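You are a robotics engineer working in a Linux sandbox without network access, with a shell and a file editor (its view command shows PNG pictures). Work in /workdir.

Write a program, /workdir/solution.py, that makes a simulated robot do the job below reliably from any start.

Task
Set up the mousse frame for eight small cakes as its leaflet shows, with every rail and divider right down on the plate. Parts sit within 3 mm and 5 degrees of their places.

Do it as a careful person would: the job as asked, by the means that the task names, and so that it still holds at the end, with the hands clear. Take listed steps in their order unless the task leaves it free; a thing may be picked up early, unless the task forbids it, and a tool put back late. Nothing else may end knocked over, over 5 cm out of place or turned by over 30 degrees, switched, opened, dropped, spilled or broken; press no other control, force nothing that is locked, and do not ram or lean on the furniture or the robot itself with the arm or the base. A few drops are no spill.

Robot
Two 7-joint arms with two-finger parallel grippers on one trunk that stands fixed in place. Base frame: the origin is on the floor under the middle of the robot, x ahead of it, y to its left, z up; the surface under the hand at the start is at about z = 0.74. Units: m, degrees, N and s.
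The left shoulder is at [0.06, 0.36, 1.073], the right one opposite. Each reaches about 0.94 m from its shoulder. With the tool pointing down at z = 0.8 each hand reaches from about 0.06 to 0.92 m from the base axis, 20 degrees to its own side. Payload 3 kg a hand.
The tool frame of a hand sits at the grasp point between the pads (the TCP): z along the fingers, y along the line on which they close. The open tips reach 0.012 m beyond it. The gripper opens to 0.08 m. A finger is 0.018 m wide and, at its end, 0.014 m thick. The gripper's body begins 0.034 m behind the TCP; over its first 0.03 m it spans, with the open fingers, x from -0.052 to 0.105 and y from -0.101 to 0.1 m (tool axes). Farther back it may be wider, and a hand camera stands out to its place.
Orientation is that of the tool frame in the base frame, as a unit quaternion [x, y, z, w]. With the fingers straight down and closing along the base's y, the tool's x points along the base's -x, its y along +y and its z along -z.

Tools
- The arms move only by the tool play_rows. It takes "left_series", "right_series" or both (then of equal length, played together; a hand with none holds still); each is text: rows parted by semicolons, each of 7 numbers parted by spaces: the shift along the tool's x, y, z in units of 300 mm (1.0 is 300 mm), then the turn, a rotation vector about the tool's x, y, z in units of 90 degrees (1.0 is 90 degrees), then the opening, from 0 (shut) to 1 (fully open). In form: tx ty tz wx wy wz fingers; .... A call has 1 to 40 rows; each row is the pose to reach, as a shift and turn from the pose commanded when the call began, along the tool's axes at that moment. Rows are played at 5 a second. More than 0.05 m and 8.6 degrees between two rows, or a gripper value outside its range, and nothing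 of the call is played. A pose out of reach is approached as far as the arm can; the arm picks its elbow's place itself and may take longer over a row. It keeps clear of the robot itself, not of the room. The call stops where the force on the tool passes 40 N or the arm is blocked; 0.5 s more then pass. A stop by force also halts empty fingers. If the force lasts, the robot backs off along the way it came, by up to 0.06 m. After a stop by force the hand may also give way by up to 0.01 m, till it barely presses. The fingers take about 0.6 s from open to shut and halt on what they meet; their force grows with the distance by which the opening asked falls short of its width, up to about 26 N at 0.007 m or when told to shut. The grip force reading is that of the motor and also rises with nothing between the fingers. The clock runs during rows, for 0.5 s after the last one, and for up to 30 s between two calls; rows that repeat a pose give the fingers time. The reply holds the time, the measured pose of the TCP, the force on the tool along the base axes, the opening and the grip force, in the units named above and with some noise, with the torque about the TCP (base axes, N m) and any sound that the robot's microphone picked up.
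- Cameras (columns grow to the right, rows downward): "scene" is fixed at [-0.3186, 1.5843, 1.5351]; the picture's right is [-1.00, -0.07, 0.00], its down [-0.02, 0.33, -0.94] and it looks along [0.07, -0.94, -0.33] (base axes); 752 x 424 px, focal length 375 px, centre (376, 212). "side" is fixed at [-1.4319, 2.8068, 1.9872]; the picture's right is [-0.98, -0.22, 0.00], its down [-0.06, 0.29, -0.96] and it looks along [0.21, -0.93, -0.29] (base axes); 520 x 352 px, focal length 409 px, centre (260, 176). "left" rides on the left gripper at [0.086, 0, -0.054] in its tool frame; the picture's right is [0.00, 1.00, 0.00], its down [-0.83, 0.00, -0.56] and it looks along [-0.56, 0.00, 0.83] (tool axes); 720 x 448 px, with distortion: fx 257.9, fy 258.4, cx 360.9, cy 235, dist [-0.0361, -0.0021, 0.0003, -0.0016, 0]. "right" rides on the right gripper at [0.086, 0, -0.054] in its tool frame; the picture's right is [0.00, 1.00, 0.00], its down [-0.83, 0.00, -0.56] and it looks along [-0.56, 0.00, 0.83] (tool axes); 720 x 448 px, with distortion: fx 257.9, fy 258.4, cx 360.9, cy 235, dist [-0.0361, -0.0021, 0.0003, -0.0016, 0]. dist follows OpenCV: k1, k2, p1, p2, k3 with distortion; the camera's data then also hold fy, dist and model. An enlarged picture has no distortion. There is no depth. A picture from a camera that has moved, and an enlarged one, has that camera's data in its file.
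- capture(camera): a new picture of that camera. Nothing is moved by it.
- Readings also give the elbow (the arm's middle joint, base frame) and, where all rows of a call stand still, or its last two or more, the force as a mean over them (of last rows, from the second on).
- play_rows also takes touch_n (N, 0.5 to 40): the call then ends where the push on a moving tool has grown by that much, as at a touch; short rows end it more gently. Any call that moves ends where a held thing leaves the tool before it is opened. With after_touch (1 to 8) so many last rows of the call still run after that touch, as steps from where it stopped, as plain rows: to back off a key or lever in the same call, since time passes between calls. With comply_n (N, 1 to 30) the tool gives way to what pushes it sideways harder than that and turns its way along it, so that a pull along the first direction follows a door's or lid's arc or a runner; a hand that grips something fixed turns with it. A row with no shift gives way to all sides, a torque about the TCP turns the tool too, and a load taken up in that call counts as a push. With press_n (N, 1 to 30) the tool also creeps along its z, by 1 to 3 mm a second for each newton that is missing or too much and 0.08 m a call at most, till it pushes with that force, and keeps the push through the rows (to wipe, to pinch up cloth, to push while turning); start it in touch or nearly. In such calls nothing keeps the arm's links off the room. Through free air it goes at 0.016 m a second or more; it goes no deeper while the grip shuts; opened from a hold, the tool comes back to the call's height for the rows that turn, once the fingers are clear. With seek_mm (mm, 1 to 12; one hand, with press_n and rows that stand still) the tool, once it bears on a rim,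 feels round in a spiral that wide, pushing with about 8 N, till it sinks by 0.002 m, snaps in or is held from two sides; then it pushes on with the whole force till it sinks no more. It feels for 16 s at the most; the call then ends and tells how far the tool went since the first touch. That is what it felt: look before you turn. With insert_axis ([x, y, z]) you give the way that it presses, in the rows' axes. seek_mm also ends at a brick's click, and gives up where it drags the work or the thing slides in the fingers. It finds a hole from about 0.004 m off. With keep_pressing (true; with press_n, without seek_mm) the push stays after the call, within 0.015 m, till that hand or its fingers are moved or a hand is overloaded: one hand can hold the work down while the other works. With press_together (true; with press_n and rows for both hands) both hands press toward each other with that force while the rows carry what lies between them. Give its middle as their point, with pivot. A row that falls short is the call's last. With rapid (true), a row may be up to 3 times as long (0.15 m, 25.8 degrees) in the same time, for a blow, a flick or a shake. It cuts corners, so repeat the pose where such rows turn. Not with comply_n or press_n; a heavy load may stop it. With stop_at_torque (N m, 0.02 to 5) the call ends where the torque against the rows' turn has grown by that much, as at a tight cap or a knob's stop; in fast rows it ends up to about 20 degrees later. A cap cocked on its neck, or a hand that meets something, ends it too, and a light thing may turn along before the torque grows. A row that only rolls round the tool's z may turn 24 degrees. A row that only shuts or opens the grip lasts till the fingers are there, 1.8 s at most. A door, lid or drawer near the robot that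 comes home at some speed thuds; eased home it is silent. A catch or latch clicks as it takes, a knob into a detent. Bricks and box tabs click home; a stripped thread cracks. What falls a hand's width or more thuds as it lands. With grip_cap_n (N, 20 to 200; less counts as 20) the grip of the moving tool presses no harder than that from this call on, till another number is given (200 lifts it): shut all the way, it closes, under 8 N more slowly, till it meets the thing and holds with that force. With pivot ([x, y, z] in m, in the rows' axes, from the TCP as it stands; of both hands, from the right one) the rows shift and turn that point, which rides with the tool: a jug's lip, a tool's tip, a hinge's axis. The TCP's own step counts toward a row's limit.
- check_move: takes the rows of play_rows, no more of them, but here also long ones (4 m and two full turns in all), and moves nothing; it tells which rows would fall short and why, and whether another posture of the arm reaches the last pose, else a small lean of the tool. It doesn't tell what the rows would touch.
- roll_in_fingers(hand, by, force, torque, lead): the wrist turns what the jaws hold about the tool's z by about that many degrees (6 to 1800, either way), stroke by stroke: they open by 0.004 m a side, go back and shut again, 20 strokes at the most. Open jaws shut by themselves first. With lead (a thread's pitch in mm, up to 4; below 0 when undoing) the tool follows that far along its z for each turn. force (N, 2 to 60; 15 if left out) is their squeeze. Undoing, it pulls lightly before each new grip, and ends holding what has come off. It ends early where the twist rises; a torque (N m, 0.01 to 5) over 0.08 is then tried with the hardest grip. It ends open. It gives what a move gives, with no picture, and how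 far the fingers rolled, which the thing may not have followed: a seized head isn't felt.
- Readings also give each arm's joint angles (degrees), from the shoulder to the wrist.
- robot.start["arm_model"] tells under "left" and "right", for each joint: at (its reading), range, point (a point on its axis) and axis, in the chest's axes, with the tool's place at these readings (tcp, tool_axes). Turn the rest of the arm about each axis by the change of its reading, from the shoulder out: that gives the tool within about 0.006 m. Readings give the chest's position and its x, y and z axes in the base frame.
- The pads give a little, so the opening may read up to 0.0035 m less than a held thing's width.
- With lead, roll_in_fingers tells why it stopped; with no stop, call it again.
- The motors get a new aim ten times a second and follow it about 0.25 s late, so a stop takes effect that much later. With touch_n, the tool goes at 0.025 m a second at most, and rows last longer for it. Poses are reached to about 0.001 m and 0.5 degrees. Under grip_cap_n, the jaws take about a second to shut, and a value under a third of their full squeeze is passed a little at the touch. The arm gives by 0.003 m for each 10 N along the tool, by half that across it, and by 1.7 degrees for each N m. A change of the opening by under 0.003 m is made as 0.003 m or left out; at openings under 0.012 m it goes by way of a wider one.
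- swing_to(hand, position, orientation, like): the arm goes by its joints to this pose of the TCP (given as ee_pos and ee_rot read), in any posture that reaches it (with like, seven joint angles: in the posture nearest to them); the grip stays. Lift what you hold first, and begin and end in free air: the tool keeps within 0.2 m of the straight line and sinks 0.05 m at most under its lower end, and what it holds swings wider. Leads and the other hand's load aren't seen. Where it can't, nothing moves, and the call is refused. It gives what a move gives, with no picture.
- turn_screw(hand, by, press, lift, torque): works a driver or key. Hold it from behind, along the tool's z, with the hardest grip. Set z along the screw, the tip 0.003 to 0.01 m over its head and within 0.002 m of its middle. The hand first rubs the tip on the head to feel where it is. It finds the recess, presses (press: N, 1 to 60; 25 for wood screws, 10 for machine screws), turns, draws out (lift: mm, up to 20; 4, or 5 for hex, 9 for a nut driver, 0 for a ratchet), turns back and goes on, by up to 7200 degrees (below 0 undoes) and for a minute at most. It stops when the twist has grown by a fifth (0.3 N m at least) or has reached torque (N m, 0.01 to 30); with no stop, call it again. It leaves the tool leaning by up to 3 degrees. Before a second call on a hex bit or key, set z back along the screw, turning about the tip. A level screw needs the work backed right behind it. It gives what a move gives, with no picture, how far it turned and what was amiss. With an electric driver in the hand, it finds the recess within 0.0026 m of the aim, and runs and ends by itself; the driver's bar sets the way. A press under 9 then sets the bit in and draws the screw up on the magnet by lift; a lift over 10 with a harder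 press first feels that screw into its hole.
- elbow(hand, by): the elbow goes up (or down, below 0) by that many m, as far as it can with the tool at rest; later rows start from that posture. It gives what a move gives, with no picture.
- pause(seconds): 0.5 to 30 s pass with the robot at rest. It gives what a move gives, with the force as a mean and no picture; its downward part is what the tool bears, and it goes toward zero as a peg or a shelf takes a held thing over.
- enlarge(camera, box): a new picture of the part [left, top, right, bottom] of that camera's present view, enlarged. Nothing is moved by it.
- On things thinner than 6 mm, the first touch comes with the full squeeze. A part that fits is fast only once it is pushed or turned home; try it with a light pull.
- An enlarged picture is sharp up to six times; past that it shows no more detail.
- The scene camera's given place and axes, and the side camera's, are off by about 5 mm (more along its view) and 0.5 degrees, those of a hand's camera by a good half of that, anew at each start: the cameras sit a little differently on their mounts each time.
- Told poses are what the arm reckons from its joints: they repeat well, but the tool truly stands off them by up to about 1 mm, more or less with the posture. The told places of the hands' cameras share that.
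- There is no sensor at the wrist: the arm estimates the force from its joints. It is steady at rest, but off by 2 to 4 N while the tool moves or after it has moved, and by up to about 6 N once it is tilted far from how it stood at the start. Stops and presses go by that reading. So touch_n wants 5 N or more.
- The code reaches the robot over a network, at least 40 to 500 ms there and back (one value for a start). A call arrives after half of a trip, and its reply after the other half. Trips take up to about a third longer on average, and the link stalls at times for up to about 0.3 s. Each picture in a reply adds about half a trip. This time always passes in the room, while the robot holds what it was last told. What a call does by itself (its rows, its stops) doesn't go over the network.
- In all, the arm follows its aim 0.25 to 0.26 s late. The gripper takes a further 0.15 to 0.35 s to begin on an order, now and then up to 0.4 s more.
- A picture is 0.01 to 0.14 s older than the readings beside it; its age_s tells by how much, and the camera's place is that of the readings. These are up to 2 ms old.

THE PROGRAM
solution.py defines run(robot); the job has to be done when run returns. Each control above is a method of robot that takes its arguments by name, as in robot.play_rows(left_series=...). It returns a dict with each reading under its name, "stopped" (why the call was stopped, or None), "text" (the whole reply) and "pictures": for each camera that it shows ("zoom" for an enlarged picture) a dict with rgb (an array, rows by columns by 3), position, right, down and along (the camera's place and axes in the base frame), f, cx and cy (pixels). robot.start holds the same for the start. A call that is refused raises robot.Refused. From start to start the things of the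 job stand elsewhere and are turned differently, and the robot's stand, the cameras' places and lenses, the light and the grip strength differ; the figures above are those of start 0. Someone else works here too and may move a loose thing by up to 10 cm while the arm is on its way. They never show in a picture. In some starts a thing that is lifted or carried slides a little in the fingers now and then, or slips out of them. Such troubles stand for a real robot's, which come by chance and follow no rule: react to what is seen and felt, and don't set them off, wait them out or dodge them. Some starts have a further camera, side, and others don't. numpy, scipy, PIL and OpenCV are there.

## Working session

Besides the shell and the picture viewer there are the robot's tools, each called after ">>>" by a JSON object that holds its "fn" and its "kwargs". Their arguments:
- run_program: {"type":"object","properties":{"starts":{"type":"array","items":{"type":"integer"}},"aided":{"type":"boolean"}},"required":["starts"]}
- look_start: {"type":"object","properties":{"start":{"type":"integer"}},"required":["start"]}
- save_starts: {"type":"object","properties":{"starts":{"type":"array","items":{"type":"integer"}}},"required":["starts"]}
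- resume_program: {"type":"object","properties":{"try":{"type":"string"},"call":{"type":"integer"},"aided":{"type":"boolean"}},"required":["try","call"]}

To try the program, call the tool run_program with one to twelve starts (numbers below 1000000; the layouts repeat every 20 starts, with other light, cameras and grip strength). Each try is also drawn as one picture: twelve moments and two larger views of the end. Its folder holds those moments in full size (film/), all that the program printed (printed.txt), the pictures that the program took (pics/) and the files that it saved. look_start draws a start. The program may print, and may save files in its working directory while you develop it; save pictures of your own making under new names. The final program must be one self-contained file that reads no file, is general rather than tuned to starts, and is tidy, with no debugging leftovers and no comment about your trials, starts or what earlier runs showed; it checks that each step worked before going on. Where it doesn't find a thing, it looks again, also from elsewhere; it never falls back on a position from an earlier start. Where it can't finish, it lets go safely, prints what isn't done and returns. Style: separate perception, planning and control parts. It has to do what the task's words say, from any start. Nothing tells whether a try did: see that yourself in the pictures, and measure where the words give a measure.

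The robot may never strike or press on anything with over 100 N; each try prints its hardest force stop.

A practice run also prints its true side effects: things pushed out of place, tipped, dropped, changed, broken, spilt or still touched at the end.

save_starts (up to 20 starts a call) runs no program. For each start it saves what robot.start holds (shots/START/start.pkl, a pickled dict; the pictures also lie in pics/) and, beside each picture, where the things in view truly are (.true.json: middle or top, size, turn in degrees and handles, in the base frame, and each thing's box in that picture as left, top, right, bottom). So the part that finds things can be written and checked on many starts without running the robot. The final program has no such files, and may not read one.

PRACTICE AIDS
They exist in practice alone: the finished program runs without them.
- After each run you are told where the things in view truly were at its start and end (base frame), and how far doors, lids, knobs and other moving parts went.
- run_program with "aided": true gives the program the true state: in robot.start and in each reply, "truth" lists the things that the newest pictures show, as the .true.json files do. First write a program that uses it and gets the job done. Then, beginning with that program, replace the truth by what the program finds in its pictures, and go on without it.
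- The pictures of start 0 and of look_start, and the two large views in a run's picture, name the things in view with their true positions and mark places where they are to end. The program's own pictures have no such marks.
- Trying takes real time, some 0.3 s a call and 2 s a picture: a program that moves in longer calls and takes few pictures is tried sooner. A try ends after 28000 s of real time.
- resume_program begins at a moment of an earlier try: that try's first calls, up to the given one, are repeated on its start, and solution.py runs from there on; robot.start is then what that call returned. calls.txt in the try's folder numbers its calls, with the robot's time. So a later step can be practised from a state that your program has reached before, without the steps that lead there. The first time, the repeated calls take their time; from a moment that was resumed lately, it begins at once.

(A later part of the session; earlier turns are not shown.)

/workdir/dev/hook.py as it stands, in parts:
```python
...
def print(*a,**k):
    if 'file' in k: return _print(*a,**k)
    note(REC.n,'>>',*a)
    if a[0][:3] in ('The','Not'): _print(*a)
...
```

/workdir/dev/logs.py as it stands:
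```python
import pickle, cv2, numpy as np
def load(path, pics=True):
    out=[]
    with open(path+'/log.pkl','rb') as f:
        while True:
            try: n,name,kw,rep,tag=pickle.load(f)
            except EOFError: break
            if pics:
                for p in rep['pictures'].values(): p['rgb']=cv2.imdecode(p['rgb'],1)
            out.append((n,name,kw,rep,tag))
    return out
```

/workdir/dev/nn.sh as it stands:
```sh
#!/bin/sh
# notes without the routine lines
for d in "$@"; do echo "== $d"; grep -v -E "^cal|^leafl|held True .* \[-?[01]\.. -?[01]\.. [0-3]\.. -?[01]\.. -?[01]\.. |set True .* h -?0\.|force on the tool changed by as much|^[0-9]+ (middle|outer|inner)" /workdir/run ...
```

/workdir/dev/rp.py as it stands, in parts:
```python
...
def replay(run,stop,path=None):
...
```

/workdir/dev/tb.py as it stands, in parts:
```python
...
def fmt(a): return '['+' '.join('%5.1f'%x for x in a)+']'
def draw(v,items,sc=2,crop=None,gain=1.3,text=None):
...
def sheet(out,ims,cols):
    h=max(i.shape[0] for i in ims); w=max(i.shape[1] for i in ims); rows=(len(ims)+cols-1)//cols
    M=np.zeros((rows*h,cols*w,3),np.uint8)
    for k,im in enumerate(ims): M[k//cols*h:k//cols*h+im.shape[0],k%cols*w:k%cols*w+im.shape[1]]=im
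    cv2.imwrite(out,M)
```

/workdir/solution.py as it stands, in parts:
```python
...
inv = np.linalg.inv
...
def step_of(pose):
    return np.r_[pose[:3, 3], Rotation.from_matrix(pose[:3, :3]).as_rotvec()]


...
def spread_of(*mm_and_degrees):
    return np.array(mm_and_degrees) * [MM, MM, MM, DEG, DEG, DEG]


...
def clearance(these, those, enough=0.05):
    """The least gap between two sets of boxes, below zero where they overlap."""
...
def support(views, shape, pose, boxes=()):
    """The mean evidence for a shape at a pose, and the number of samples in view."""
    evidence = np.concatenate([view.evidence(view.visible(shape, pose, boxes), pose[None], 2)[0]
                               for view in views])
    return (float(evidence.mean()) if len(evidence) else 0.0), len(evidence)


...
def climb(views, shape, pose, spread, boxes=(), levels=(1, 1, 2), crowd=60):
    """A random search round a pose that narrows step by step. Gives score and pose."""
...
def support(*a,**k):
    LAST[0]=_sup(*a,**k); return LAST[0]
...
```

>>> {"fn": "run_program", "kwargs": {"starts": [25,27,28,29,31,32], "aided": true}}

```text
start 25: the program ran to its end; ended at 964 s after 540 calls; force stops 2, the hardest at 40 N; side effects: none; picture: runs/014_start25/film.png
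truly, at the start (base frame, m): mousse frame plate middle [0.536, 0.062, 0.754], turned 93.0 degrees; long silver rail middle [0.416, 0.353, 0.766], turned 17.0 degrees; long silver rail middle [0.427, 0.319, 0.766], turned 17.0 degrees; long silver rail middle [0.437, 0.284, 0.766], turned 17.0 degrees; teal divider middle [0.337, -0.122, 0.766], turned 26.0 degrees; teal divider middle [0.352, -0.154, 0.766], turned 26.0 degrees; teal divider middle [0.368, -0.187, 0.766], turned 26.0 degrees; teal divider middle [0.384, -0.219, 0.766], turned 26.0 degrees; teal divider middle [0.4, -0.252, 0.766], turned 26.0 degrees; short drying rack middle [0.368, -0.187, 0.749], turned -64.0 degrees; blue bridge bar middle [0.475, -0.48, 0.744], turned -90.0 degrees; red knob middle [0.54, -0.5, 0.754], turned 90.0 degrees; frame leaflet middle [0.758, -0.068, 0.873], turned -83.0 degrees; strainer disc middle [0.36, -0.5, 0.752], turned -90.0 degrees; long drying rack middle [0.427, 0.319, 0.749], turned -73.0 degrees
truly, at the end (base frame, m): mousse frame plate middle [0.536, 0.062, 0.754], turned 93.0 degrees; long silver rail middle [0.483, 0.06, 0.769], turned -87.0 degrees; long silver rail middle [0.588, 0.064, 0.769], turned 93.0 degrees; long silver rail middle [0.536, 0.062, 0.769], turned -88.0 degrees; teal divider middle [0.536, 0.062, 0.769], turned 3.0 degrees; teal divider middle [0.533, 0.11, 0.769], turned 2.0 degrees; teal divider middle [0.538, 0.014, 0.769], turned 3.0 degrees; teal divider middle [0.531, 0.158, 0.769], turned 3.0 degrees; teal divider middle [0.54, -0.034, 0.769], turned 2.0 degrees; long drying rack middle [0.426, 0.319, 0.749], turned -72.0 degrees; blue bridge bar middle [0.475, -0.48, 0.744], turned -90.0 degrees; red knob middle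 [0.54, -0.5, 0.754], turned 90.0 degrees; strainer disc middle [0.36, -0.5, 0.752], turned -90.0 degrees; short drying rack middle [0.367, -0.185, 0.749], turned -64.0 degrees; glaze depositor middle [0.405, -0.69, 0.842], turned -90.0 degrees
The frame is set up.

start 27: the program ran to its end; ended at 830 s after 498 calls; force stops 2, the hardest at 62 N; side effects: mf rail2 on the floor; picture: runs/014_start27/film.png
truly, at the start (base frame, m): mousse frame plate middle [0.504, 0.056, 0.754], turned -24.0 degrees; long silver rail middle [0.607, 0.314, 0.766], turned 6.0 degrees; long silver rail middle [0.61, 0.279, 0.766], turned 6.0 degrees; long silver rail middle [0.614, 0.243, 0.766], turned 6.0 degrees; teal divider middle [0.498, -0.159, 0.766], turned 1.0 degrees; teal divider middle [0.498, -0.195, 0.766], turned 1.0 degrees; teal divider middle [0.499, -0.231, 0.766], turned 1.0 degrees; teal divider middle [0.499, -0.267, 0.766], turned 1.0 degrees; teal divider middle [0.5, -0.303, 0.766], turned 1.0 degrees; short drying rack middle [0.499, -0.231, 0.749], turned -89.0 degrees; red knob middle [0.64, -0.5, 0.754], turned 90.0 degrees; blue bridge bar middle [0.575, -0.48, 0.744], turned -90.0 degrees; long drying rack middle [0.61, 0.279, 0.749], turned -84.0 degrees; strainer disc middle [0.46, -0.5, 0.752], turned -90.0 degrees; frame leaflet middle [0.801, -0.02, 0.873], turned -82.0 degrees; glaze depositor middle [0.505, -0.69, 0.842], turned -90.0 degrees
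truly, at the end (base frame, m): mousse frame plate middle [0.504, 0.056, 0.754], turned -24.0 degrees; long silver rail middle [0.607, 0.314, 0.766], turned 6.0 degrees; long silver rail middle [0.61, 0.279, 0.766], turned 6.0 degrees; long silver rail middle [0.226, -0.114, 0.042], turned -160.0 degrees; teal divider middle [0.498, -0.159, 0.766], turned 1.0 degrees; teal divider middle [0.498, -0.195, 0.766], turned 1.0 degrees; teal divider middle [0.499, -0.231, 0.766], turned 1.0 degrees; teal divider middle [0.499, -0.267, 0.766], turned 1.0 degrees; teal divider middle [0.5, -0.303, 0.766], turned 1.0 degrees; strainer disc middle [0.46, -0.5, 0.752], turned -90.0 degrees; blue bridge bar middle [0.575, -0.48, 0.744], turned -90.0 degrees; short drying rack middle [0.499, -0.231, 0.749], turned -89.0 degrees; red knob middle [0.64, -0.5, 0.754], turned 90.0 degrees; long drying rack middle [0.61, 0.279, 0.749], turned -84.0 degrees; glaze depositor middle [0.505, -0.69, 0.842], turned -90.0 degrees
Not done, because a rail that got away can't be found. Still to be set: middle rail, outer rail, outer rail, middle divider, inner divider, inner divider, outer divider, outer divider.

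start 28: the program ran to its end; ended at 715 s after 465 calls; force stops 1, the hardest at 40 N; side effects: none; picture: runs/014_start28/film.png
truly, at the start (base frame, m): mousse frame plate middle [0.457, 0.145, 0.754], turned 18.0 degrees; long silver rail middle [0.446, 0.423, 0.766], turned -20.0 degrees; long silver rail middle [0.434, 0.389, 0.766], turned -20.0 degrees; long silver rail middle [0.422, 0.355, 0.766], turned -20.0 degrees; teal divider middle [0.527, -0.068, 0.766], turned 31.0 degrees; teal divider middle [0.546, -0.099, 0.766], turned 31.0 degrees; teal divider middle [0.564, -0.13, 0.766], turned 31.0 degrees; teal divider middle [0.583, -0.161, 0.766], turned 31.0 degrees; teal divider middle [0.601, -0.192, 0.766], turned 31.0 degrees; short drying rack middle [0.564, -0.13, 0.749], turned -59.0 degrees; frame leaflet middle [0.734, 0.199, 0.873], turned -87.0 degrees; red knob middle [0.54, -0.45, 0.754], turned 90.0 degrees; blue bridge bar middle [0.475, -0.43, 0.744], turned -90.0 degrees; long drying rack middle [0.434, 0.389, 0.749], turned -110.0 degrees; strainer disc middle [0.36, -0.45, 0.752], turned -90.0 degrees
truly, at the end (base frame, m): mousse frame plate middle [0.457, 0.145, 0.754], turned 18.0 degrees; long silver rail middle [0.44, 0.194, 0.769], turned 18.0 degrees; long silver rail middle [0.473, 0.096, 0.769], turned 18.0 degrees; long silver rail middle [0.456, 0.145, 0.769], turned 18.0 degrees; teal divider middle [0.457, 0.145, 0.769], turned 109.0 degrees; teal divider middle [0.411, 0.13, 0.769], turned -72.0 degrees; teal divider middle [0.502, 0.16, 0.769], turned 108.0 degrees; teal divider middle [0.366, 0.115, 0.769], turned 108.0 degrees; teal divider middle [0.547, 0.175, 0.769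], turned 108.0 degrees; long drying rack middle [0.434, 0.389, 0.749], turned -110.0 degrees; blue bridge bar middle [0.475, -0.43, 0.744], turned -90.0 degrees; red knob middle [0.54, -0.45, 0.754], turned 90.0 degrees; strainer disc middle [0.36, -0.45, 0.752], turned -90.0 degrees; glaze depositor middle [0.405, -0.64, 0.842], turned -90.0 degrees; frame leaflet middle [0.734, 0.199, 0.873], turned -87.0 degrees; short drying rack middle [0.564, -0.13, 0.749], turned -59.0 degrees
The frame is set up.

start 29: the program ran to its end; ended at 883 s after 565 calls; force stops 0; side effects: none; picture: runs/014_start29/film.png
truly, at the start (base frame, m): mousse frame plate middle [0.474, 0.097, 0.754], turned -99.0 degrees; long silver rail middle [0.44, 0.419, 0.766], turned 16.0 degrees; long silver rail middle [0.45, 0.384, 0.766], turned 16.0 degrees; long silver rail middle [0.46, 0.35, 0.766], turned 16.0 degrees; teal divider middle [0.445, -0.138, 0.766], turned 9.0 degrees; teal divider middle [0.451, -0.173, 0.766], turned 9.0 degrees; teal divider middle [0.456, -0.209, 0.766], turned 9.0 degrees; teal divider middle [0.461, -0.244, 0.766], turned 9.0 degrees; teal divider middle [0.467, -0.28, 0.766], turned 9.0 degrees; short drying rack middle [0.456, -0.209, 0.749], turned -81.0 degrees; frame leaflet middle [0.789, -0.002, 0.873], turned -98.0 degrees; red knob middle [0.54, -0.45, 0.754], turned 90.0 degrees; blue bridge bar middle [0.475, -0.43, 0.744], turned -90.0 degrees; long drying rack middle [0.45, 0.384, 0.749], turned -74.0 degrees; strainer disc middle [0.36, -0.45, 0.752], turned -90.0 degrees
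truly, at the end (base frame, m): mousse frame plate middle [0.474, 0.097, 0.754], turned -99.0 degrees; long silver rail middle [0.422, 0.106, 0.769], turned -99.0 degrees; long silver rail middle [0.525, 0.089, 0.769], turned 81.0 degrees; long silver rail middle [0.474, 0.097, 0.769], turned 81.0 degrees; teal divider middle [0.474, 0.097, 0.769], turned -9.0 degrees; teal divider middle [0.481, 0.145, 0.769], turned -9.0 degrees; teal divider middle [0.466, 0.05, 0.769], turned -9.0 degrees; teal divider middle [0.489, 0.192, 0.769], turned -9.0 degrees; teal divider middle [0.458, 0.003, 0.769], turned -9.0 degrees; long drying rack middle [0.45, 0.385, 0.749], turned -74.0 degrees; blue bridge bar middle [0.475, -0.43, 0.744], turned -90.0 degrees; red knob middle [0.54, -0.45, 0.754], turned 90.0 degrees; strainer disc middle [0.36, -0.45, 0.752], turned -90.0 degrees; glaze depositor middle [0.405, -0.64, 0.842], turned -90.0 degrees; short drying rack middle [0.456, -0.208, 0.749], turned -82.0 degrees
The frame is set up.

start 31: the program ran to its end; ended at 1328 s after 835 calls; force stops 3, the hardest at 40 N; side effects: none; picture: runs/014_start31/film.png
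truly, at the start (base frame, m): mousse frame plate middle [0.493, 0.064, 0.754], turned -15.0 degrees; long silver rail middle [0.52, 0.344, 0.766], turned 1.0 degrees; long silver rail middle [0.521, 0.308, 0.766], turned 1.0 degrees; long silver rail middle [0.522, 0.272, 0.766], turned 1.0 degrees; teal divider middle [0.57, -0.115, 0.766], turned -35.0 degrees; teal divider middle [0.55, -0.145, 0.766], turned -35.0 degrees; teal divider middle [0.53, -0.175, 0.766], turned -35.0 degrees; teal divider middle [0.509, -0.204, 0.766], turned -35.0 degrees; teal divider middle [0.489, -0.234, 0.766], turned -35.0 degrees; short drying rack middle [0.53, -0.175, 0.749], turned -125.0 degrees; long drying rack middle [0.521, 0.308, 0.749], turned -89.0 degrees; blue bridge bar middle [0.525, -0.48, 0.744], turned -90.0 degrees; red knob middle [0.59, -0.5, 0.754], turned 90.0 degrees; frame leaflet middle [0.82, -0.026, 0.873], turned -93.0 degrees; strainer disc middle [0.41, -0.5, 0.752], turned -90.0 degrees
truly, at the end (base frame, m): mousse frame plate middle [0.493, 0.064, 0.754], turned -15.0 degrees; long silver rail middle [0.506, 0.114, 0.769], turned -15.0 degrees; long silver rail middle [0.48, 0.013, 0.769], turned -15.0 degrees; long silver rail middle [0.493, 0.064, 0.769], turned -15.0 degrees; teal divider middle [0.493, 0.064, 0.769], turned 75.0 degrees; teal divider middle [0.447, 0.076, 0.769], turned -105.0 degrees; teal divider middle [0.54, 0.051, 0.769], turned 75.0 degrees; teal divider middle [0.4, 0.089, 0.769], turned -105.0 degrees; teal divider middle [0.585, 0.038, 0.769], turned 75.0 degrees; blue bridge bar middle [0.525, -0.48, 0.744], turned -90.0 degrees; strainer disc middle [0.41, -0.5, 0.752], turned -90.0 degrees; long drying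 rack middle [0.521, 0.307, 0.749], turned -89.0 degrees; red knob middle [0.59, -0.5, 0.754], turned 90.0 degrees; glaze depositor middle [0.455, -0.69, 0.842], turned -90.0 degrees; short drying rack middle [0.53, -0.174, 0.749], turned -125.0 degrees
The frame is set up.

start 32: the program ran to its end; ended at 393 s after 739 calls; force stops 8, the hardest at 54 N; side effects: none; picture: runs/014_start32/film.png
truly, at the start (base frame, m): mousse frame plate middle [0.584, 0.058, 0.754], turned 51.0 degrees; long silver rail middle [0.494, 0.356, 0.766], turned 30.0 degrees; long silver rail middle [0.512, 0.325, 0.766], turned 30.0 degrees; long silver rail middle [0.529, 0.294, 0.766], turned 30.0 degrees; teal divider middle [0.657, -0.14, 0.766], turned -6.0 degrees; teal divider middle [0.654, -0.176, 0.766], turned -6.0 degrees; teal divider middle [0.65, -0.211, 0.766], turned -6.0 degrees; teal divider middle [0.647, -0.247, 0.766], turned -6.0 degrees; teal divider middle [0.643, -0.283, 0.766], turned -6.0 degrees; long drying rack middle [0.512, 0.325, 0.749], turned -60.0 degrees; short drying rack middle [0.65, -0.211, 0.749], turned -96.0 degrees; frame leaflet middle [0.881, 0.155, 0.873], turned -87.0 degrees; blue bridge bar middle [0.575, -0.48, 0.744], turned -90.0 degrees; red knob middle [0.64, -0.5, 0.754], turned 90.0 degrees; strainer disc middle [0.46, -0.5, 0.752], turned -90.0 degrees
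truly, at the end (base frame, m): mousse frame plate middle [0.523, 0.008, 0.754], turned 51.0 degrees; long silver rail middle [0.494, 0.356, 0.766], turned 30.0 degrees; long silver rail middle [0.512, 0.325, 0.766], turned 30.0 degrees; long silver rail middle [0.097, 0.168, 0.048], turned 162.0 degrees; teal divider middle [0.657, -0.14, 0.766], turned -6.0 degrees; teal divider middle [0.654, -0.176, 0.766], turned -6.0 degrees; teal divider middle [0.65, -0.211, 0.766], turned -6.0 degrees; teal divider middle [0.647, -0.247, 0.766], turned -6.0 degrees; teal divider middle [0.643, -0.283, 0.766], turned -6.0 degrees; long drying rack middle [0.512, 0.325, 0.749], turned -60.0 degrees; strainer disc middle [0.46, -0.5, 0.752], turned -90.0 degrees; blue bridge bar middle [0.575, -0.48, 0.744], turned -90.0 degrees; red knob middle [0.64, -0.5, 0.754], turned 90.0 degrees; glaze depositor middle [0.505, -0.69, 0.842], turned -90.0 degrees; short drying rack middle [0.65, -0.211, 0.749], turned -96.0 degrees
Not done, because a rail that got away can't be found. Still to be set: middle rail, outer rail, outer rail, middle divider, inner divider, inner divider, outer divider, outer divider.
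```

```bash
cd /workdir; N=45 dev/nn.sh 014_start27 014_start32
```

```text
== 014_start27
  53 INDUCED DROP 4/8
53 >> middle rail: the rail slipped out of the fingers
  62 part False 0.70/32 T[-0.4 -0.8 -0.9] tilt 0
  62 part False 0.64/32 T[0.2 -0.8 -0.9] tilt 0
  62 loose False 0.60/656 [518.2 79.4 862.5] yaw -20 tilt 0 T[-38.8 -79.6 115.5] tilt 96
  71 part True 0.46/814 T[1.2 -0.1 -1.3] tilt 0
  71 loose False 0.53/753 [518.2 79.4 862.5] yaw -20 tilt 0 T[-38.8 -79.6 115.5] tilt 96
  80 part True 0.43/766 T[1.1 -0.5 -1.2] tilt 0
  80 part False 0.40/713 T[0.1 0.2 -0.9] tilt 0
  80 part False 0.79/16 T[-0.3 -3.7 -2.3] tilt 0
  80 part False 0.48/32 T[0.3 -3.7 -2.4] tilt 0
  80 loose False 0.63/698 [518.2 79.4 862.5] yaw -20 tilt 0 T[-38.8 -79.6 115.5] tilt 96
  89 part True 0.46/550 T[0.8 -0.2 -0.8] tilt 0
  89 part True 0.45/395 T[-0.6 0.4 -1.0] tilt 0
  89 loose True 0.58/738 [557.6 159.4 745.5] yaw 169 tilt 95 T[0.6 0.4 -1.5] tilt 96
  96 grip right pinch [-58.0 11.5 0.0 0.0 127.3 127.3] open 50 head -11
  101 INDUCED TABLE
  107 stop 1 (right hand): the force on the tool passed its limit at 40
  108 put_on_table True
  117 part True 0.46/236 T[0.5 0.6 -0.2] tilt 0
  117 loose True 0.47/451 [331.3 110.1 768.7] yaw 88 tilt 164 T[-278.7 -168.9 2.7] tilt 0
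  122 grip left faces [0.0 -0.0 -2.0 -0.0 180.0 -0.0] open 16 head -91
127 >> middle rail: the fingers missed the rail
  137 stand rack True 0.44/1002
  137 part True 0.47/391 T[1.6 -0.4 -1.5] tilt 0
  137 part False 0.42/394 T[1.0 0.5 -1.4] tilt 0
  137 loose True 0.46/381 [329.4 -92.4 765.7] yaw 90 tilt 171 T[-280.6 -371.4 -0.3] tilt 0
  141 grip right faces [0.0 0.0 -2.0 180.0 0.0 -0.0] open 16 head 90
146 >> middle rail: the fingers missed the rail
  157 loose True 0.47/404 [331.8 87.4 760.3] yaw 90 tilt 167 T[-278.2 -191.6 -5.7] tilt 0
  162 grip left faces [-0.0 0.0 -2.0 -0.0 180.0 -0.0] open 16 head -90
  176 stand rack True 0.42/1035
  176 part True 0.44/408 T[1.2 -0.7 -1.1] tilt 0
  176 part False 0.42/421 T[0.4 0.5 -1.3] tilt 0
  176 loose True 0.43/448 [329.0 -69.4 767.2] yaw 90 tilt 171 T[-281.0 -348.4 1.2] tilt 0
  182 grip right faces [0.0 -0.0 -2.0 180.0 0.0 -0.0] open 16 head 90
  197 part True 0.45/222 T[1.4 1.8 -0.6] tilt 0
  197 loose True 0.63/287 [335.2 151.3 763.2] yaw 90 tilt 163 T[-274.8 -127.7 -2.8] tilt 0
  200 there False 0.74/109 T[-274.8 -127.7 -2.8] tilt 0
200 >> middle rail: the rail was not where it had been
  211 stand rack True 0.43/1048
  211 part False 0.42/370 T[2.0 -0.4 -1.2] tilt 0
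  211 part False 0.41/374 T[1.2 0.4 -1.2] tilt 0
  211 loose False 0.39/408 [335.2 151.3 763.2] yaw 90 tilt 163 T[-274.8 -127.7 -2.8] tilt 0
  222 stand rack True 0.43/1489
== 014_start32
  14 right hand would fall short: row 5, 6 (row 5: the arm is stretched; short by 0.015 m and 9.0 degrees; no clear
  54 INDUCED DROP 4/9
54 >> middle rail: the rail slipped out of the fingers
  63 loose True 0.71/868 [527.4 168.1 741.0] yaw 45 tilt 90 T[-0.6 1.1 -1.0] tilt 90
  69 grip right pinch [58.0 -10.0 -0.0 90.0 -0.0 -0.0] open 50 head 45
  74 INDUCED TABLE
  79 stop 1 (right hand): the force on the tool passed its limit at 40
  81 put_on_table True
  92 part False 0.56/34 T[-0.4 1.1 -0.8] tilt 0
  92 part False 0.56/40 T[-0.7 1.0 -0.9] tilt 0
  92 loose True 0.43/428 [326.6 -68.5 765.0] yaw 90 tilt 163 T[-185.4 -393.5 -1.0] tilt 0
  96 grip left faces [-0.0 0.0 -2.0 -0.0 180.0 -0.0] open 16 head -90
101 >> middle rail: the fingers missed the rail
  110 loose True 0.48/230 [323.6 243.7 764.3] yaw 89 tilt 155 T[-170.4 -112.3 -1.7] tilt 0
  114 grip left faces [0.0 0.0 -2.0 -0.0 180.0 -0.0] open 16 head -90
119 >> middle rail: the fingers missed the rail
  120 left hand would fall short: row 3, 4, 5, 6, 7, 8, 9 (row 3: joint 4 at its end (1 is at the shoulder); short b
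  121 left hand would fall short: row 3, 4, 5, 6, 7, 8 (row 3: the arm would meet the robot's body; short by 0.011 m
  122 left hand would fall short: row 3, 4, 5, 6, 7, 8 (row 3: the arm would meet the robot's body; short by 0.006 m
  127 left hand would fall short: row 2, 3, 4, 5 (row 2: joint 5, 6, 7 at its end (1 is at the shoulder); short by 0
  128 left hand would fall short: row 2, 3, 4, 5 (row 2: joint 5, 6, 7 at its end (1 is at the shoulder); short by 0
  129 left hand would fall short: row 2, 3, 4, 5 (row 2: joint 6, 7 at its end (1 is at the shoulder); short by 0.01
  130 left hand would fall short: row 2, 3, 4, 5, 6, 7 (row 2: joint 6, 7 at its end (1 is at the shoulder); short b
  131 left hand would fall short: row 2, 3, 4, 5, 6, 7 (row 2: joint 6, 7 at its end (1 is at the shoulder); short b
  132 left hand would fall short: row 2, 3, 4, 5, 6 (row 2: joint 6, 7 at its end (1 is at the shoulder); short by 0
  133 left hand would fall short: row 2, 3 (row 2: joint 5, 6, 7 at its end (1 is at the shoulder); short by 0.06 m 
  134 left hand would fall short: row 2, 3, 4 (row 2: joint 6, 7 at its end (1 is at the shoulder); short by 0.018 m
  135 left hand would fall short: row 3, 4, 5 (row 3: joint 6, 7 at its end (1 is at the shoulder); short by 0.039 m
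  136 left hand would fall short: row 2, 3, 4, 5, 6 (row 2: joint 5, 6, 7 at its end (1 is at the shoulder); short b
  137 left hand would fall short: row 2, 3, 4, 5, 6 (row 2: joint 5, 6, 7 at its end (1 is at the shoulder); short b
  139 left hand would fall short: row 2, 3, 4, 5, 6 (row 2: joint 6, 7 at its end (1 is at the shoulder); short by 0
  141 left hand would fall short: row 3, 4, 5, 6 (row 3: joint 6, 7 at its end (1 is at the shoulder); short by 0.03
  142 left hand would fall short: row 2, 3, 4 (row 2: joint 5, 6, 7 at its end (1 is at the shoulder); short by 0.08
  143 left hand would fall short: row 2, 3, 4 (row 2: joint 5, 6 at its end (1 is at the shoulder); short by 0.05 m 
  144 left hand would fall short: row 3, 4, 5 (row 3: joint 5, 6 at its end (1 is at the shoulder); short by 0.06 m 
  151 left hand would fall short: row 2, 3 (row 2: joint 5, 6, 7 at its end (1 is at the shoulder); short by 0.106 m
  152 left hand would fall short: row 2, 3, 4 (row 2: joint 6, 7 at its end (1 is at the shoulder); short by 0.043 m
  153 left hand would fall short: row 3, 4, 5 (row 3: joint 6, 7 at its end (1 is at the shoulder); short by 0.062 m
  189 stop 15 (left hand): the force on the tool passed its limit at 49
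189 >> middle rail: the right arm was stopped on its way
  191 left hand would fall short: row 3, 4, 5, 6 (row 3: joint 6, 7 at its end (1 is at the shoulder); short by 0.01
  192 left hand would fall short: row 3, 4, 5, 6 (row 3: joint 6, 7 at its end (1 is at the shoulder); short by 0.00
195 >> middle rail: the left arm was stopped on its way
  198 left hand would fall short: row 3, 4, 5, 6 (row 3: joint 6, 7 at its end (1 is at the shoulder); short by 0.01
  199 left hand would fall short: row 4, 5, 6 (row 4: joint 4, 6, 7 at its end (1 is at the shoulder); short by 0.02
```

```bash
cd /workdir/dev; cat > t9.py <<'E'
from logs import load
import sys,numpy as np
L=load('/workdir/runs/'+sys.argv[1],False)
for n,name,kw,rep,tag in L[int(sys.argv[2]):int(sys.argv[3])]:
    o={k:v for k,v in kw.items() if 'series' not in k}
    side=[k[:-7] for k in kw if 'series' in k] or [kw.get('hand')]
    if name in('play_rows','swing_to'):
        s=side[0]; print(n,name[:4],s,len(kw.get(s+'_series','').split(';')),o if name=='play_rows' else '',np.round(rep[s+'_ee_pos'],3),np.round(rep[s+'_joint angles']).astype(int),np.round(rep[s+'_wrist_force']),rep[s+'_finger_gap'],(rep['stopped'] or '')[10:90],'SHORT' if 'short' in rep['text'] else '')
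E
python3 t9.py 014_start32 92 215; grep -E "stop|>>|REF|untw" ../runs/014_start32/notes.txt | sed -n 8,60p | cut -c1-130
```

```text
94 play left 15 {} [ 0.311 -0.069  0.815] [ 45  20  14 137 -55  24  19] [ 0.  1. -2.] 0.0158  
97 play left 1 {} [ 0.316 -0.07   0.8  ] [ 45  23  12 136 -58  23  21] [0. 3. 1.] 0.0158  
98 play left 4 {'touch_n': 8} [ 0.326 -0.069  0.767] [ 47  28   9 133 -64  20  25] [-1.  2.  2.] 0.0158  
99 play left 1 {'grip_cap_n': 20} [ 0.326 -0.069  0.767] [ 47  28   9 133 -64  20  25] [-1.  2.  2.] 0.0  
100 play left 1 {} [ 0.326 -0.069  0.767] [ 47  28   9 133 -64  20  25] [-1.  2.  2.] 0.0158  
101 play left 2 {} [ 0.309 -0.069  0.824] [ 44  18  15 138 -53  24  17] [ 0.  2. -0.] 0.0158  
103 play left 20 {} [ 0.306 -0.083  0.9  ] [ 49   9  13 135 -13  37 108] [-1.  2. -2.] 0.0799  
106 play left 15 {} [ 0.314 -0.047  0.9  ] [ 37   4  21 145  -2  25  -1] [ 0.  2. -0.] 0.0799  
109 play left 11 {} [ 0.361 -0.076  0.898] [ 36  19  17 120   8  56  35] [1. 2. 0.] 0.0799  
112 play left 16 {} [0.301 0.246 0.812] [  20   -1    1  167 -148   13   78] [-0.  1.  1.] 0.0158  
115 play left 1 {} [0.309 0.244 0.797] [  20    4    1  165 -151   15   82] [-0.  3.  2.] 0.0158  
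116 play left 4 {'touch_n': 8} [0.323 0.243 0.766] [  22   13    0  161 -156   19   88] [-1.  4.  3.] 0.0158  
117 play left 1 {'grip_cap_n': 20} [0.323 0.243 0.766] [  22   13    0  161 -156   19   88] [-1.  4.  3.] 0.0  
118 play left 1 {} [0.323 0.243 0.766] [  22   13    0  161 -156   19   88] [-1.  4.  3.] 0.0158  
119 play left 2 {} [0.298 0.246 0.82 ] [  22   -3   -2  169 -145   12   74] [-2.  2. -1.] 0.0158  
124 play left 9 {} [0.311 0.265 0.9  ] [ -65  -15   71  154 -143  -33   95] [ 2.  1. -0.] 0.0799  
126 play left 11 {} [0.31  0.265 0.923] [ -20   -8   33  151 -164  -33  119] [ 1.  2. -0.] 0.0799  SHORT
158 play left 11 {} [0.31  0.265 0.924] [ -20   -8   33  151 -164  -33  119] [ 0.  2. -1.] 0.0799  SHORT
161 play left 11 {} [0.31  0.265 0.925] [ -20   -9   33  151 -163  -33  118] [ 2.  1. -1.] 0.0799  SHORT
164 play left 11 {} [0.31  0.265 0.926] [ -20   -9   32  151 -163  -33  118] [ 2.  2. -2.] 0.0799  SHORT
167 play left 11 {} [0.31  0.265 0.927] [ -15  -10   28  152 -164  -32  119] [ 0.  1. -0.] 0.0799  SHORT
170 play left 11 {} [0.31  0.265 0.928] [ -15  -10   28  152 -164  -33  119] [ 0.  1. -1.] 0.0799  SHORT
173 play left 11 {} [0.309 0.265 0.929] [ -15  -10   27  152 -163  -33  118] [ 1.  1. -0.] 0.0799  SHORT
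176 play left 11 {} [0.309 0.265 0.93 ] [ -15  -10   27  152 -163  -33  118] [ 2.  2. -0.] 0.0799  SHORT
179 play left 11 {} [0.309 0.265 0.931] [ -15  -11   27  152 -163  -33  118] [ 2.  2. -1.] 0.0799  SHORT
182 play left 11 {} [0.309 0.265 0.931] [ -15  -11   27  152 -163  -33  118] [ 2.  2. -1.] 0.0799  SHORT
185 play left 11 {} [0.309 0.265 0.932] [ -15  -11   26  152 -162  -33  117] [ 1.  1. -2.] 0.0799  SHORT
188 play left 11 {} [0.309 0.265 0.933] [ -12  -11   24  152 -163  -33  118] [ 0.  1. -2.] 0.0799  SHORT
189 play right 16 {} [0.371 0.14  0.935] [ 30  15  29 127 -26  30  50] [ 2. -2. -0.] 0.0799  row 15 (left hand): the force on the tool passed its limit at 49 N (the reading 
194 play right 14 {} [ 0.446 -0.4    1.063] [  0 -28  -6 148  -4  60  -2] [0. 1. 0.] 0.0799  
195 play left 3 {} [0.31  0.272 0.897] [ -33   -4   44  152 -165  -28  118] [-0.  2.  2.] 0.0799  
196 play left 11 {} [0.31  0.272 0.922] [ -22   -8   33  151 -164  -33  117] [-0.  2. -1.] 0.0799  SHORT
201 play left 3 {} [0.312 0.265 0.899] [ -27   -4   40  152 -165  -28  120] [1. 1. 3.] 0.0799  
  265 stop 15 (right hand): the force on the tool passed its limit at 4
265 >> middle rail: the right arm was stopped on its way
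  336 stop 15 (right hand): the force on the tool passed its limit at 4
336 >> middle rail: the right arm was stopped on its way
  407 stop 15 (right hand): the force on the tool passed its limit at 4
407 >> middle rail: the right arm was stopped on its way
  478 stop 15 (left hand): the force on the tool passed its limit at 53
478 >> middle rail: the right arm was stopped on its way
484 >> middle rail: the left arm was stopped on its way
  555 stop 15 (left hand): the force on the tool passed its limit at 50
555 >> middle rail: the right arm was stopped on its way
561 >> middle rail: the left arm was stopped on its way
  603 stop 18 (left hand): the force on the tool passed its limit at 54
603 >> middle rail: the right arm was stopped on its way
609 >> middle rail: the left arm was stopped on its way
737 >> Not done, because a rail that got away can't be found. Still to be set: middle rail, outer rail, outer rail, middle divider
```

```bash
cd /workdir/dev; cat > t11.py <<'E'
from rp import *
import rp,pickle
from tb import draw,sheet,fmt
src=open('/workdir/runs/014_start27/solution.py').read()
src+='''
SAVED=[]
_fl=find_loose
def find_loose(*a): 
    r=_fl(*a); SAVED.append((a,r)); return r
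'''
open('/tmp/s.py','w').write(src)
m,job,fake=replay('014_start27',90,'/tmp/s.py')
true=m.SAVED[-1][1]
ims=[]
for (views,kind,table,centre,radius,boxes),r in m.SAVED:
    print(None if r is None else (fmt(m.step_of(r)/m.U),m.support(views,kind.shape,r,boxes),m.clearance(r@kind.shape.boxes,boxes)), 'true',m.support(views,kind.shape,true,boxes),m.clearance(true@kind.shape.boxes,boxes),m.climb(views,kind.shape,true,m.spread_of(3,2.5,2.5,8,2,2),boxes)[0])
    s,p=m.climb(views,kind.shape,true,m.spread_of(3,2.5,2.5,8,2,2),boxes); print(fmt(m.step_of(m.inv(true)@p)/m.U),m.clearance(p@kind.shape.boxes,boxes))
(views,kind,table,centre,radius,boxes),r=m.SAVED[0]
sheet('a.png',[draw(v,[(kind.shape,true,boxes)],1) for v in views],2)
E
time python3 t11.py
```

```text
ended stop
None true (0.6307026743888855, 761) -0.006882800103663664 231.04509809017182
[  0.0   0.6   0.1  -0.1  -0.1  -0.1] -0.006523216645006085
None true (0.6604432463645935, 799) -0.006882800103663664 250.78925523757937
[ -0.1  -0.0   0.1   0.9  -0.2  -0.3] -0.006818605422721063
None true (0.6492292284965515, 842) -0.006882800103663664 266.0529296636582
[  0.0   0.3  -0.3  -0.1  -0.2  -0.0] -0.006518018401163762
('[557.6 159.4 745.6  13.3 127.3 117.5]', (0.578319787979126, 738), np.float64(-0.006882800103663664)) true (0.578319787979126, 738) -0.006882800103663664 176.7313970088959
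[ -0.1   0.0   0.3   1.8  -0.2  -0.2] -0.0070337645036144
real	0m48.442s
user	0m48.363s
sys	0m0.332s
```

View /workdir/dev/a.png

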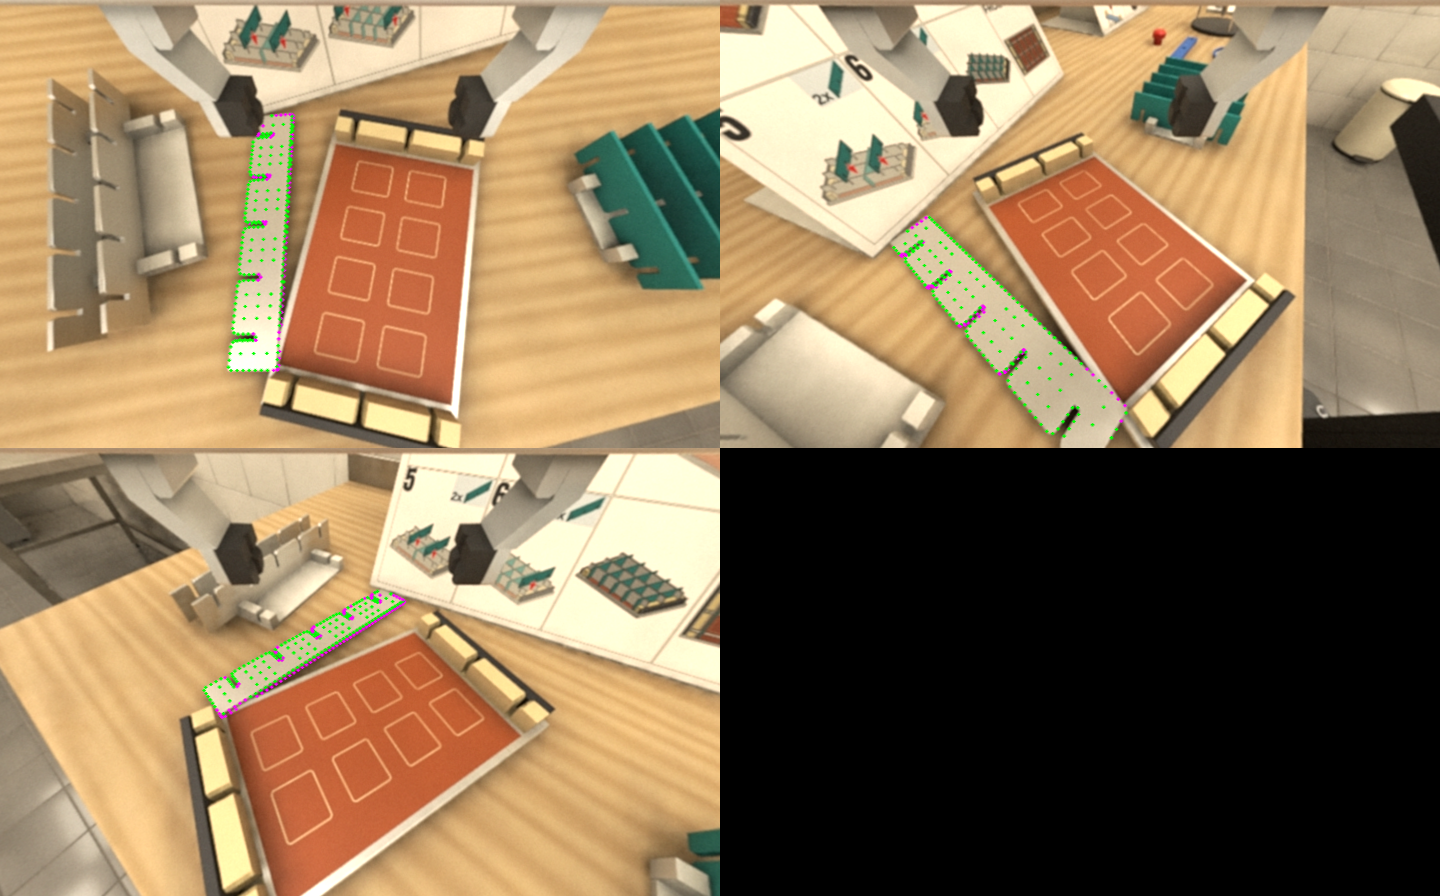

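```bash
cd /workdir; for s in 25 28 29 31; do echo == $s; grep -E -B1 "stop|>>|REF|False|drag|put_" runs/014_start$s/notes.txt | grep -v -E "^--|INDUCED DROP|slipped|as much as|part False|^[0-9]+ (mid|out|inn)|held True|would fall" | cut -c1-120 | head -36; done; cd dev; python3 t9.py 014_start27 101 109
```

```text
== 25
  117 INDUCED TABLE
  121 stop 5 (left hand): the force on the tool passed its limit at 40 
  124 put_on_table True
  141 grip left pinch [-58.0 11.5 0.0 -90.0 -0.0 0.0] open 50 head 90
  148 REFUSED swing_to it found no way there; nothing moved
  169 let_down False
  174 let_down False
  179 let_down False
  187 put_back False
  195 put_on_table True
  330 INDUCED TABLE
  334 stop 5 (right hand): the force on the tool passed its limit at 40
  337 put_on_table True
  536 inspect []
536 >> The frame is set up.
== 28
  229 INDUCED TABLE
  236 stop 1 (right hand): the force on the tool passed its limit at 40
  237 put_on_table True
  253 grip right pinch [-58.0 11.5 0.0 0.0 127.3 127.3] open 50 head -90
  260 REFUSED swing_to it found no way there; nothing moved
  371 let_down False
  375 let_down False
  379 let_down False
  386 put_back True
  463 inspect []
463 >> The frame is set up.
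== 29
  72 INDUCED TABLE
  80 put_on_table True
  98 grip left pinch [-58.0 11.5 0.0 -90.0 -0.0 0.0] open 50 head 90
  104 REFUSED swing_to it found no way there; nothing moved
  148 stop 16 (left hand): the held thing left the tool; the commanded 
  161 grip left faces [0.0 0.0 2.0 0.0 -1.4 180.0] open 16 head -91
  165 stop 4 (left hand): the held thing left the tool; the commanded p
  174 loose True 0.59/762 [503.7 119.4 762.8] yaw 83 tilt 91 T[-0.3 0.4 -0.2] tilt 90
  174 pick_up False
180 >> outer rail: the left arm was stopped on its way
  313 INDUCED TABLE
  320 put_on_table True
  380 stop 5 (right hand): the held thing left the tool; the commanded 
470 >> outer divider: the rack was not where it had been
  499 grip right pinch [58.0 -2.1 -1.1 117.4 -0.0 -0.0] open 44 head -6
505 >> outer divider: the fingers missed the divider
  562 inspect []
562 >> The frame is set up.
== 31
  107 loose True 0.61/833 [483.5 30.4 770.4] yaw -15 tilt 90 T[0.5 -0.6 -0.6] tilt 90
  107 pick_up False
113 >> outer rail: the left arm was stopped on its way
  134 INDUCED TABLE
  138 stop 5 (right hand): the force on the tool passed its limit at 40
  141 put_on_table True
  154 grip right pinch [-58.0 10.0 -0.0 0.0 127.3 127.3] open 50 head -29
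  158 stop 1 (right hand): the force on the tool passed its limit at 40
160 >> outer rail: the fingers missed the rail
  212 stop 4 (left hand): the held thing left the tool; the commanded p
  221 loose True 0.62/783 [519.6 377.9 751.1] yaw 1 tilt 119 T[-0.4 -0.1 0.1] tilt 118
  221 pick_up False
231 >> outer rail: the left arm was stopped on its way
  265 grip left pinch [-58.0 -11.5 0.0 90.0 -0.0 -0.0] open 45 head 0
  269 stop 1 (left hand): the force on the tool passed its limit at 40 
271 >> outer rail: the fingers missed the rail
  303 grip left pinch [-58.0 10.0 0.0 0.0 127.3 127.3] open 45 head 0
  308 stop 4 (left hand): the held thing left the tool; the commanded p
  338 grip left pinch [58.0 11.5 0.0 0.0 127.3 127.3] open 45 head 0
  343 stop 4 (left hand): the held thing left the tool; the commanded p
  352 loose True 0.70/845 [514.1 394.7 741.6] yaw -179 tilt 90 T[0.1 -0.3 -0.4] tilt 90
  352 pick_up False
358 >> outer rail: the left arm was stopped on its way
  408 hand_over False
  415 put_on_table True
  432 grip right pinch [-58.0 10.0 0.0 0.0 127.3 127.3] open 50 head -90
  438 REFUSED swing_to it found no way there; nothing moved
  565 INDUCED TABLE
  572 put_on_table True
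  586 grip right pinch [-58.0 -11.5 0.0 90.0 -0.0 -0.0] open 50 head 30
  591 stop 4 (right hand): the held thing left the tool; the commanded 
  675 stop 7 (right hand): the held thing left the tool; the commanded 
  684 loose True 0.72/505 [463.9 -28.0 747.7] yaw -10 tilt 79 T[0.9 -0.0 0.7] tilt 79
  684 pick_up False
  690 drag True
  699 loose True 0.78/499 [475.6 -45.1 742.8] yaw 173 tilt 90 T[0.6 -0.1 0.8] tilt 90
101 play right 4 {} [0.615 0.149 0.828] [ 34  58  14  64 -16  63  60] [ 0.  0. -2.] 0.0393  
103 play right 13 {} [ 0.381 -0.08   0.832] [ 22   9  18 151  -9  20  77] [2. 2. 0.] 0.0393  
104 play right 3 {} [ 0.38  -0.08   0.777] [ 27  20  11 149 -18  12  84] [ 0.  2. -1.] 0.0393  
105 play right 5 {'touch_n': 8} [ 0.381 -0.08   0.753] [ 30  24   8 148 -20   9  86] [1. 1. 3.] 0.0393  
106 play right 1 {} [ 0.38  -0.08   0.752] [ 30  24   7 148 -20   9  86] [-0.  1.  4.] 0.0424  
107 play right 1 {} [ 0.38  -0.08   0.752] [ 30  24   7 148 -20   9  86] [0. 0. 1.] 0.0463  row 1 (right hand): the force on the tool passed its limit at 40 N (the reading 
108 play right 6 {} [ 0.38  -0.08   0.878] [ 21   1  20 152  -1  28  72] [-0.  0.  0.] 0.0554  
```

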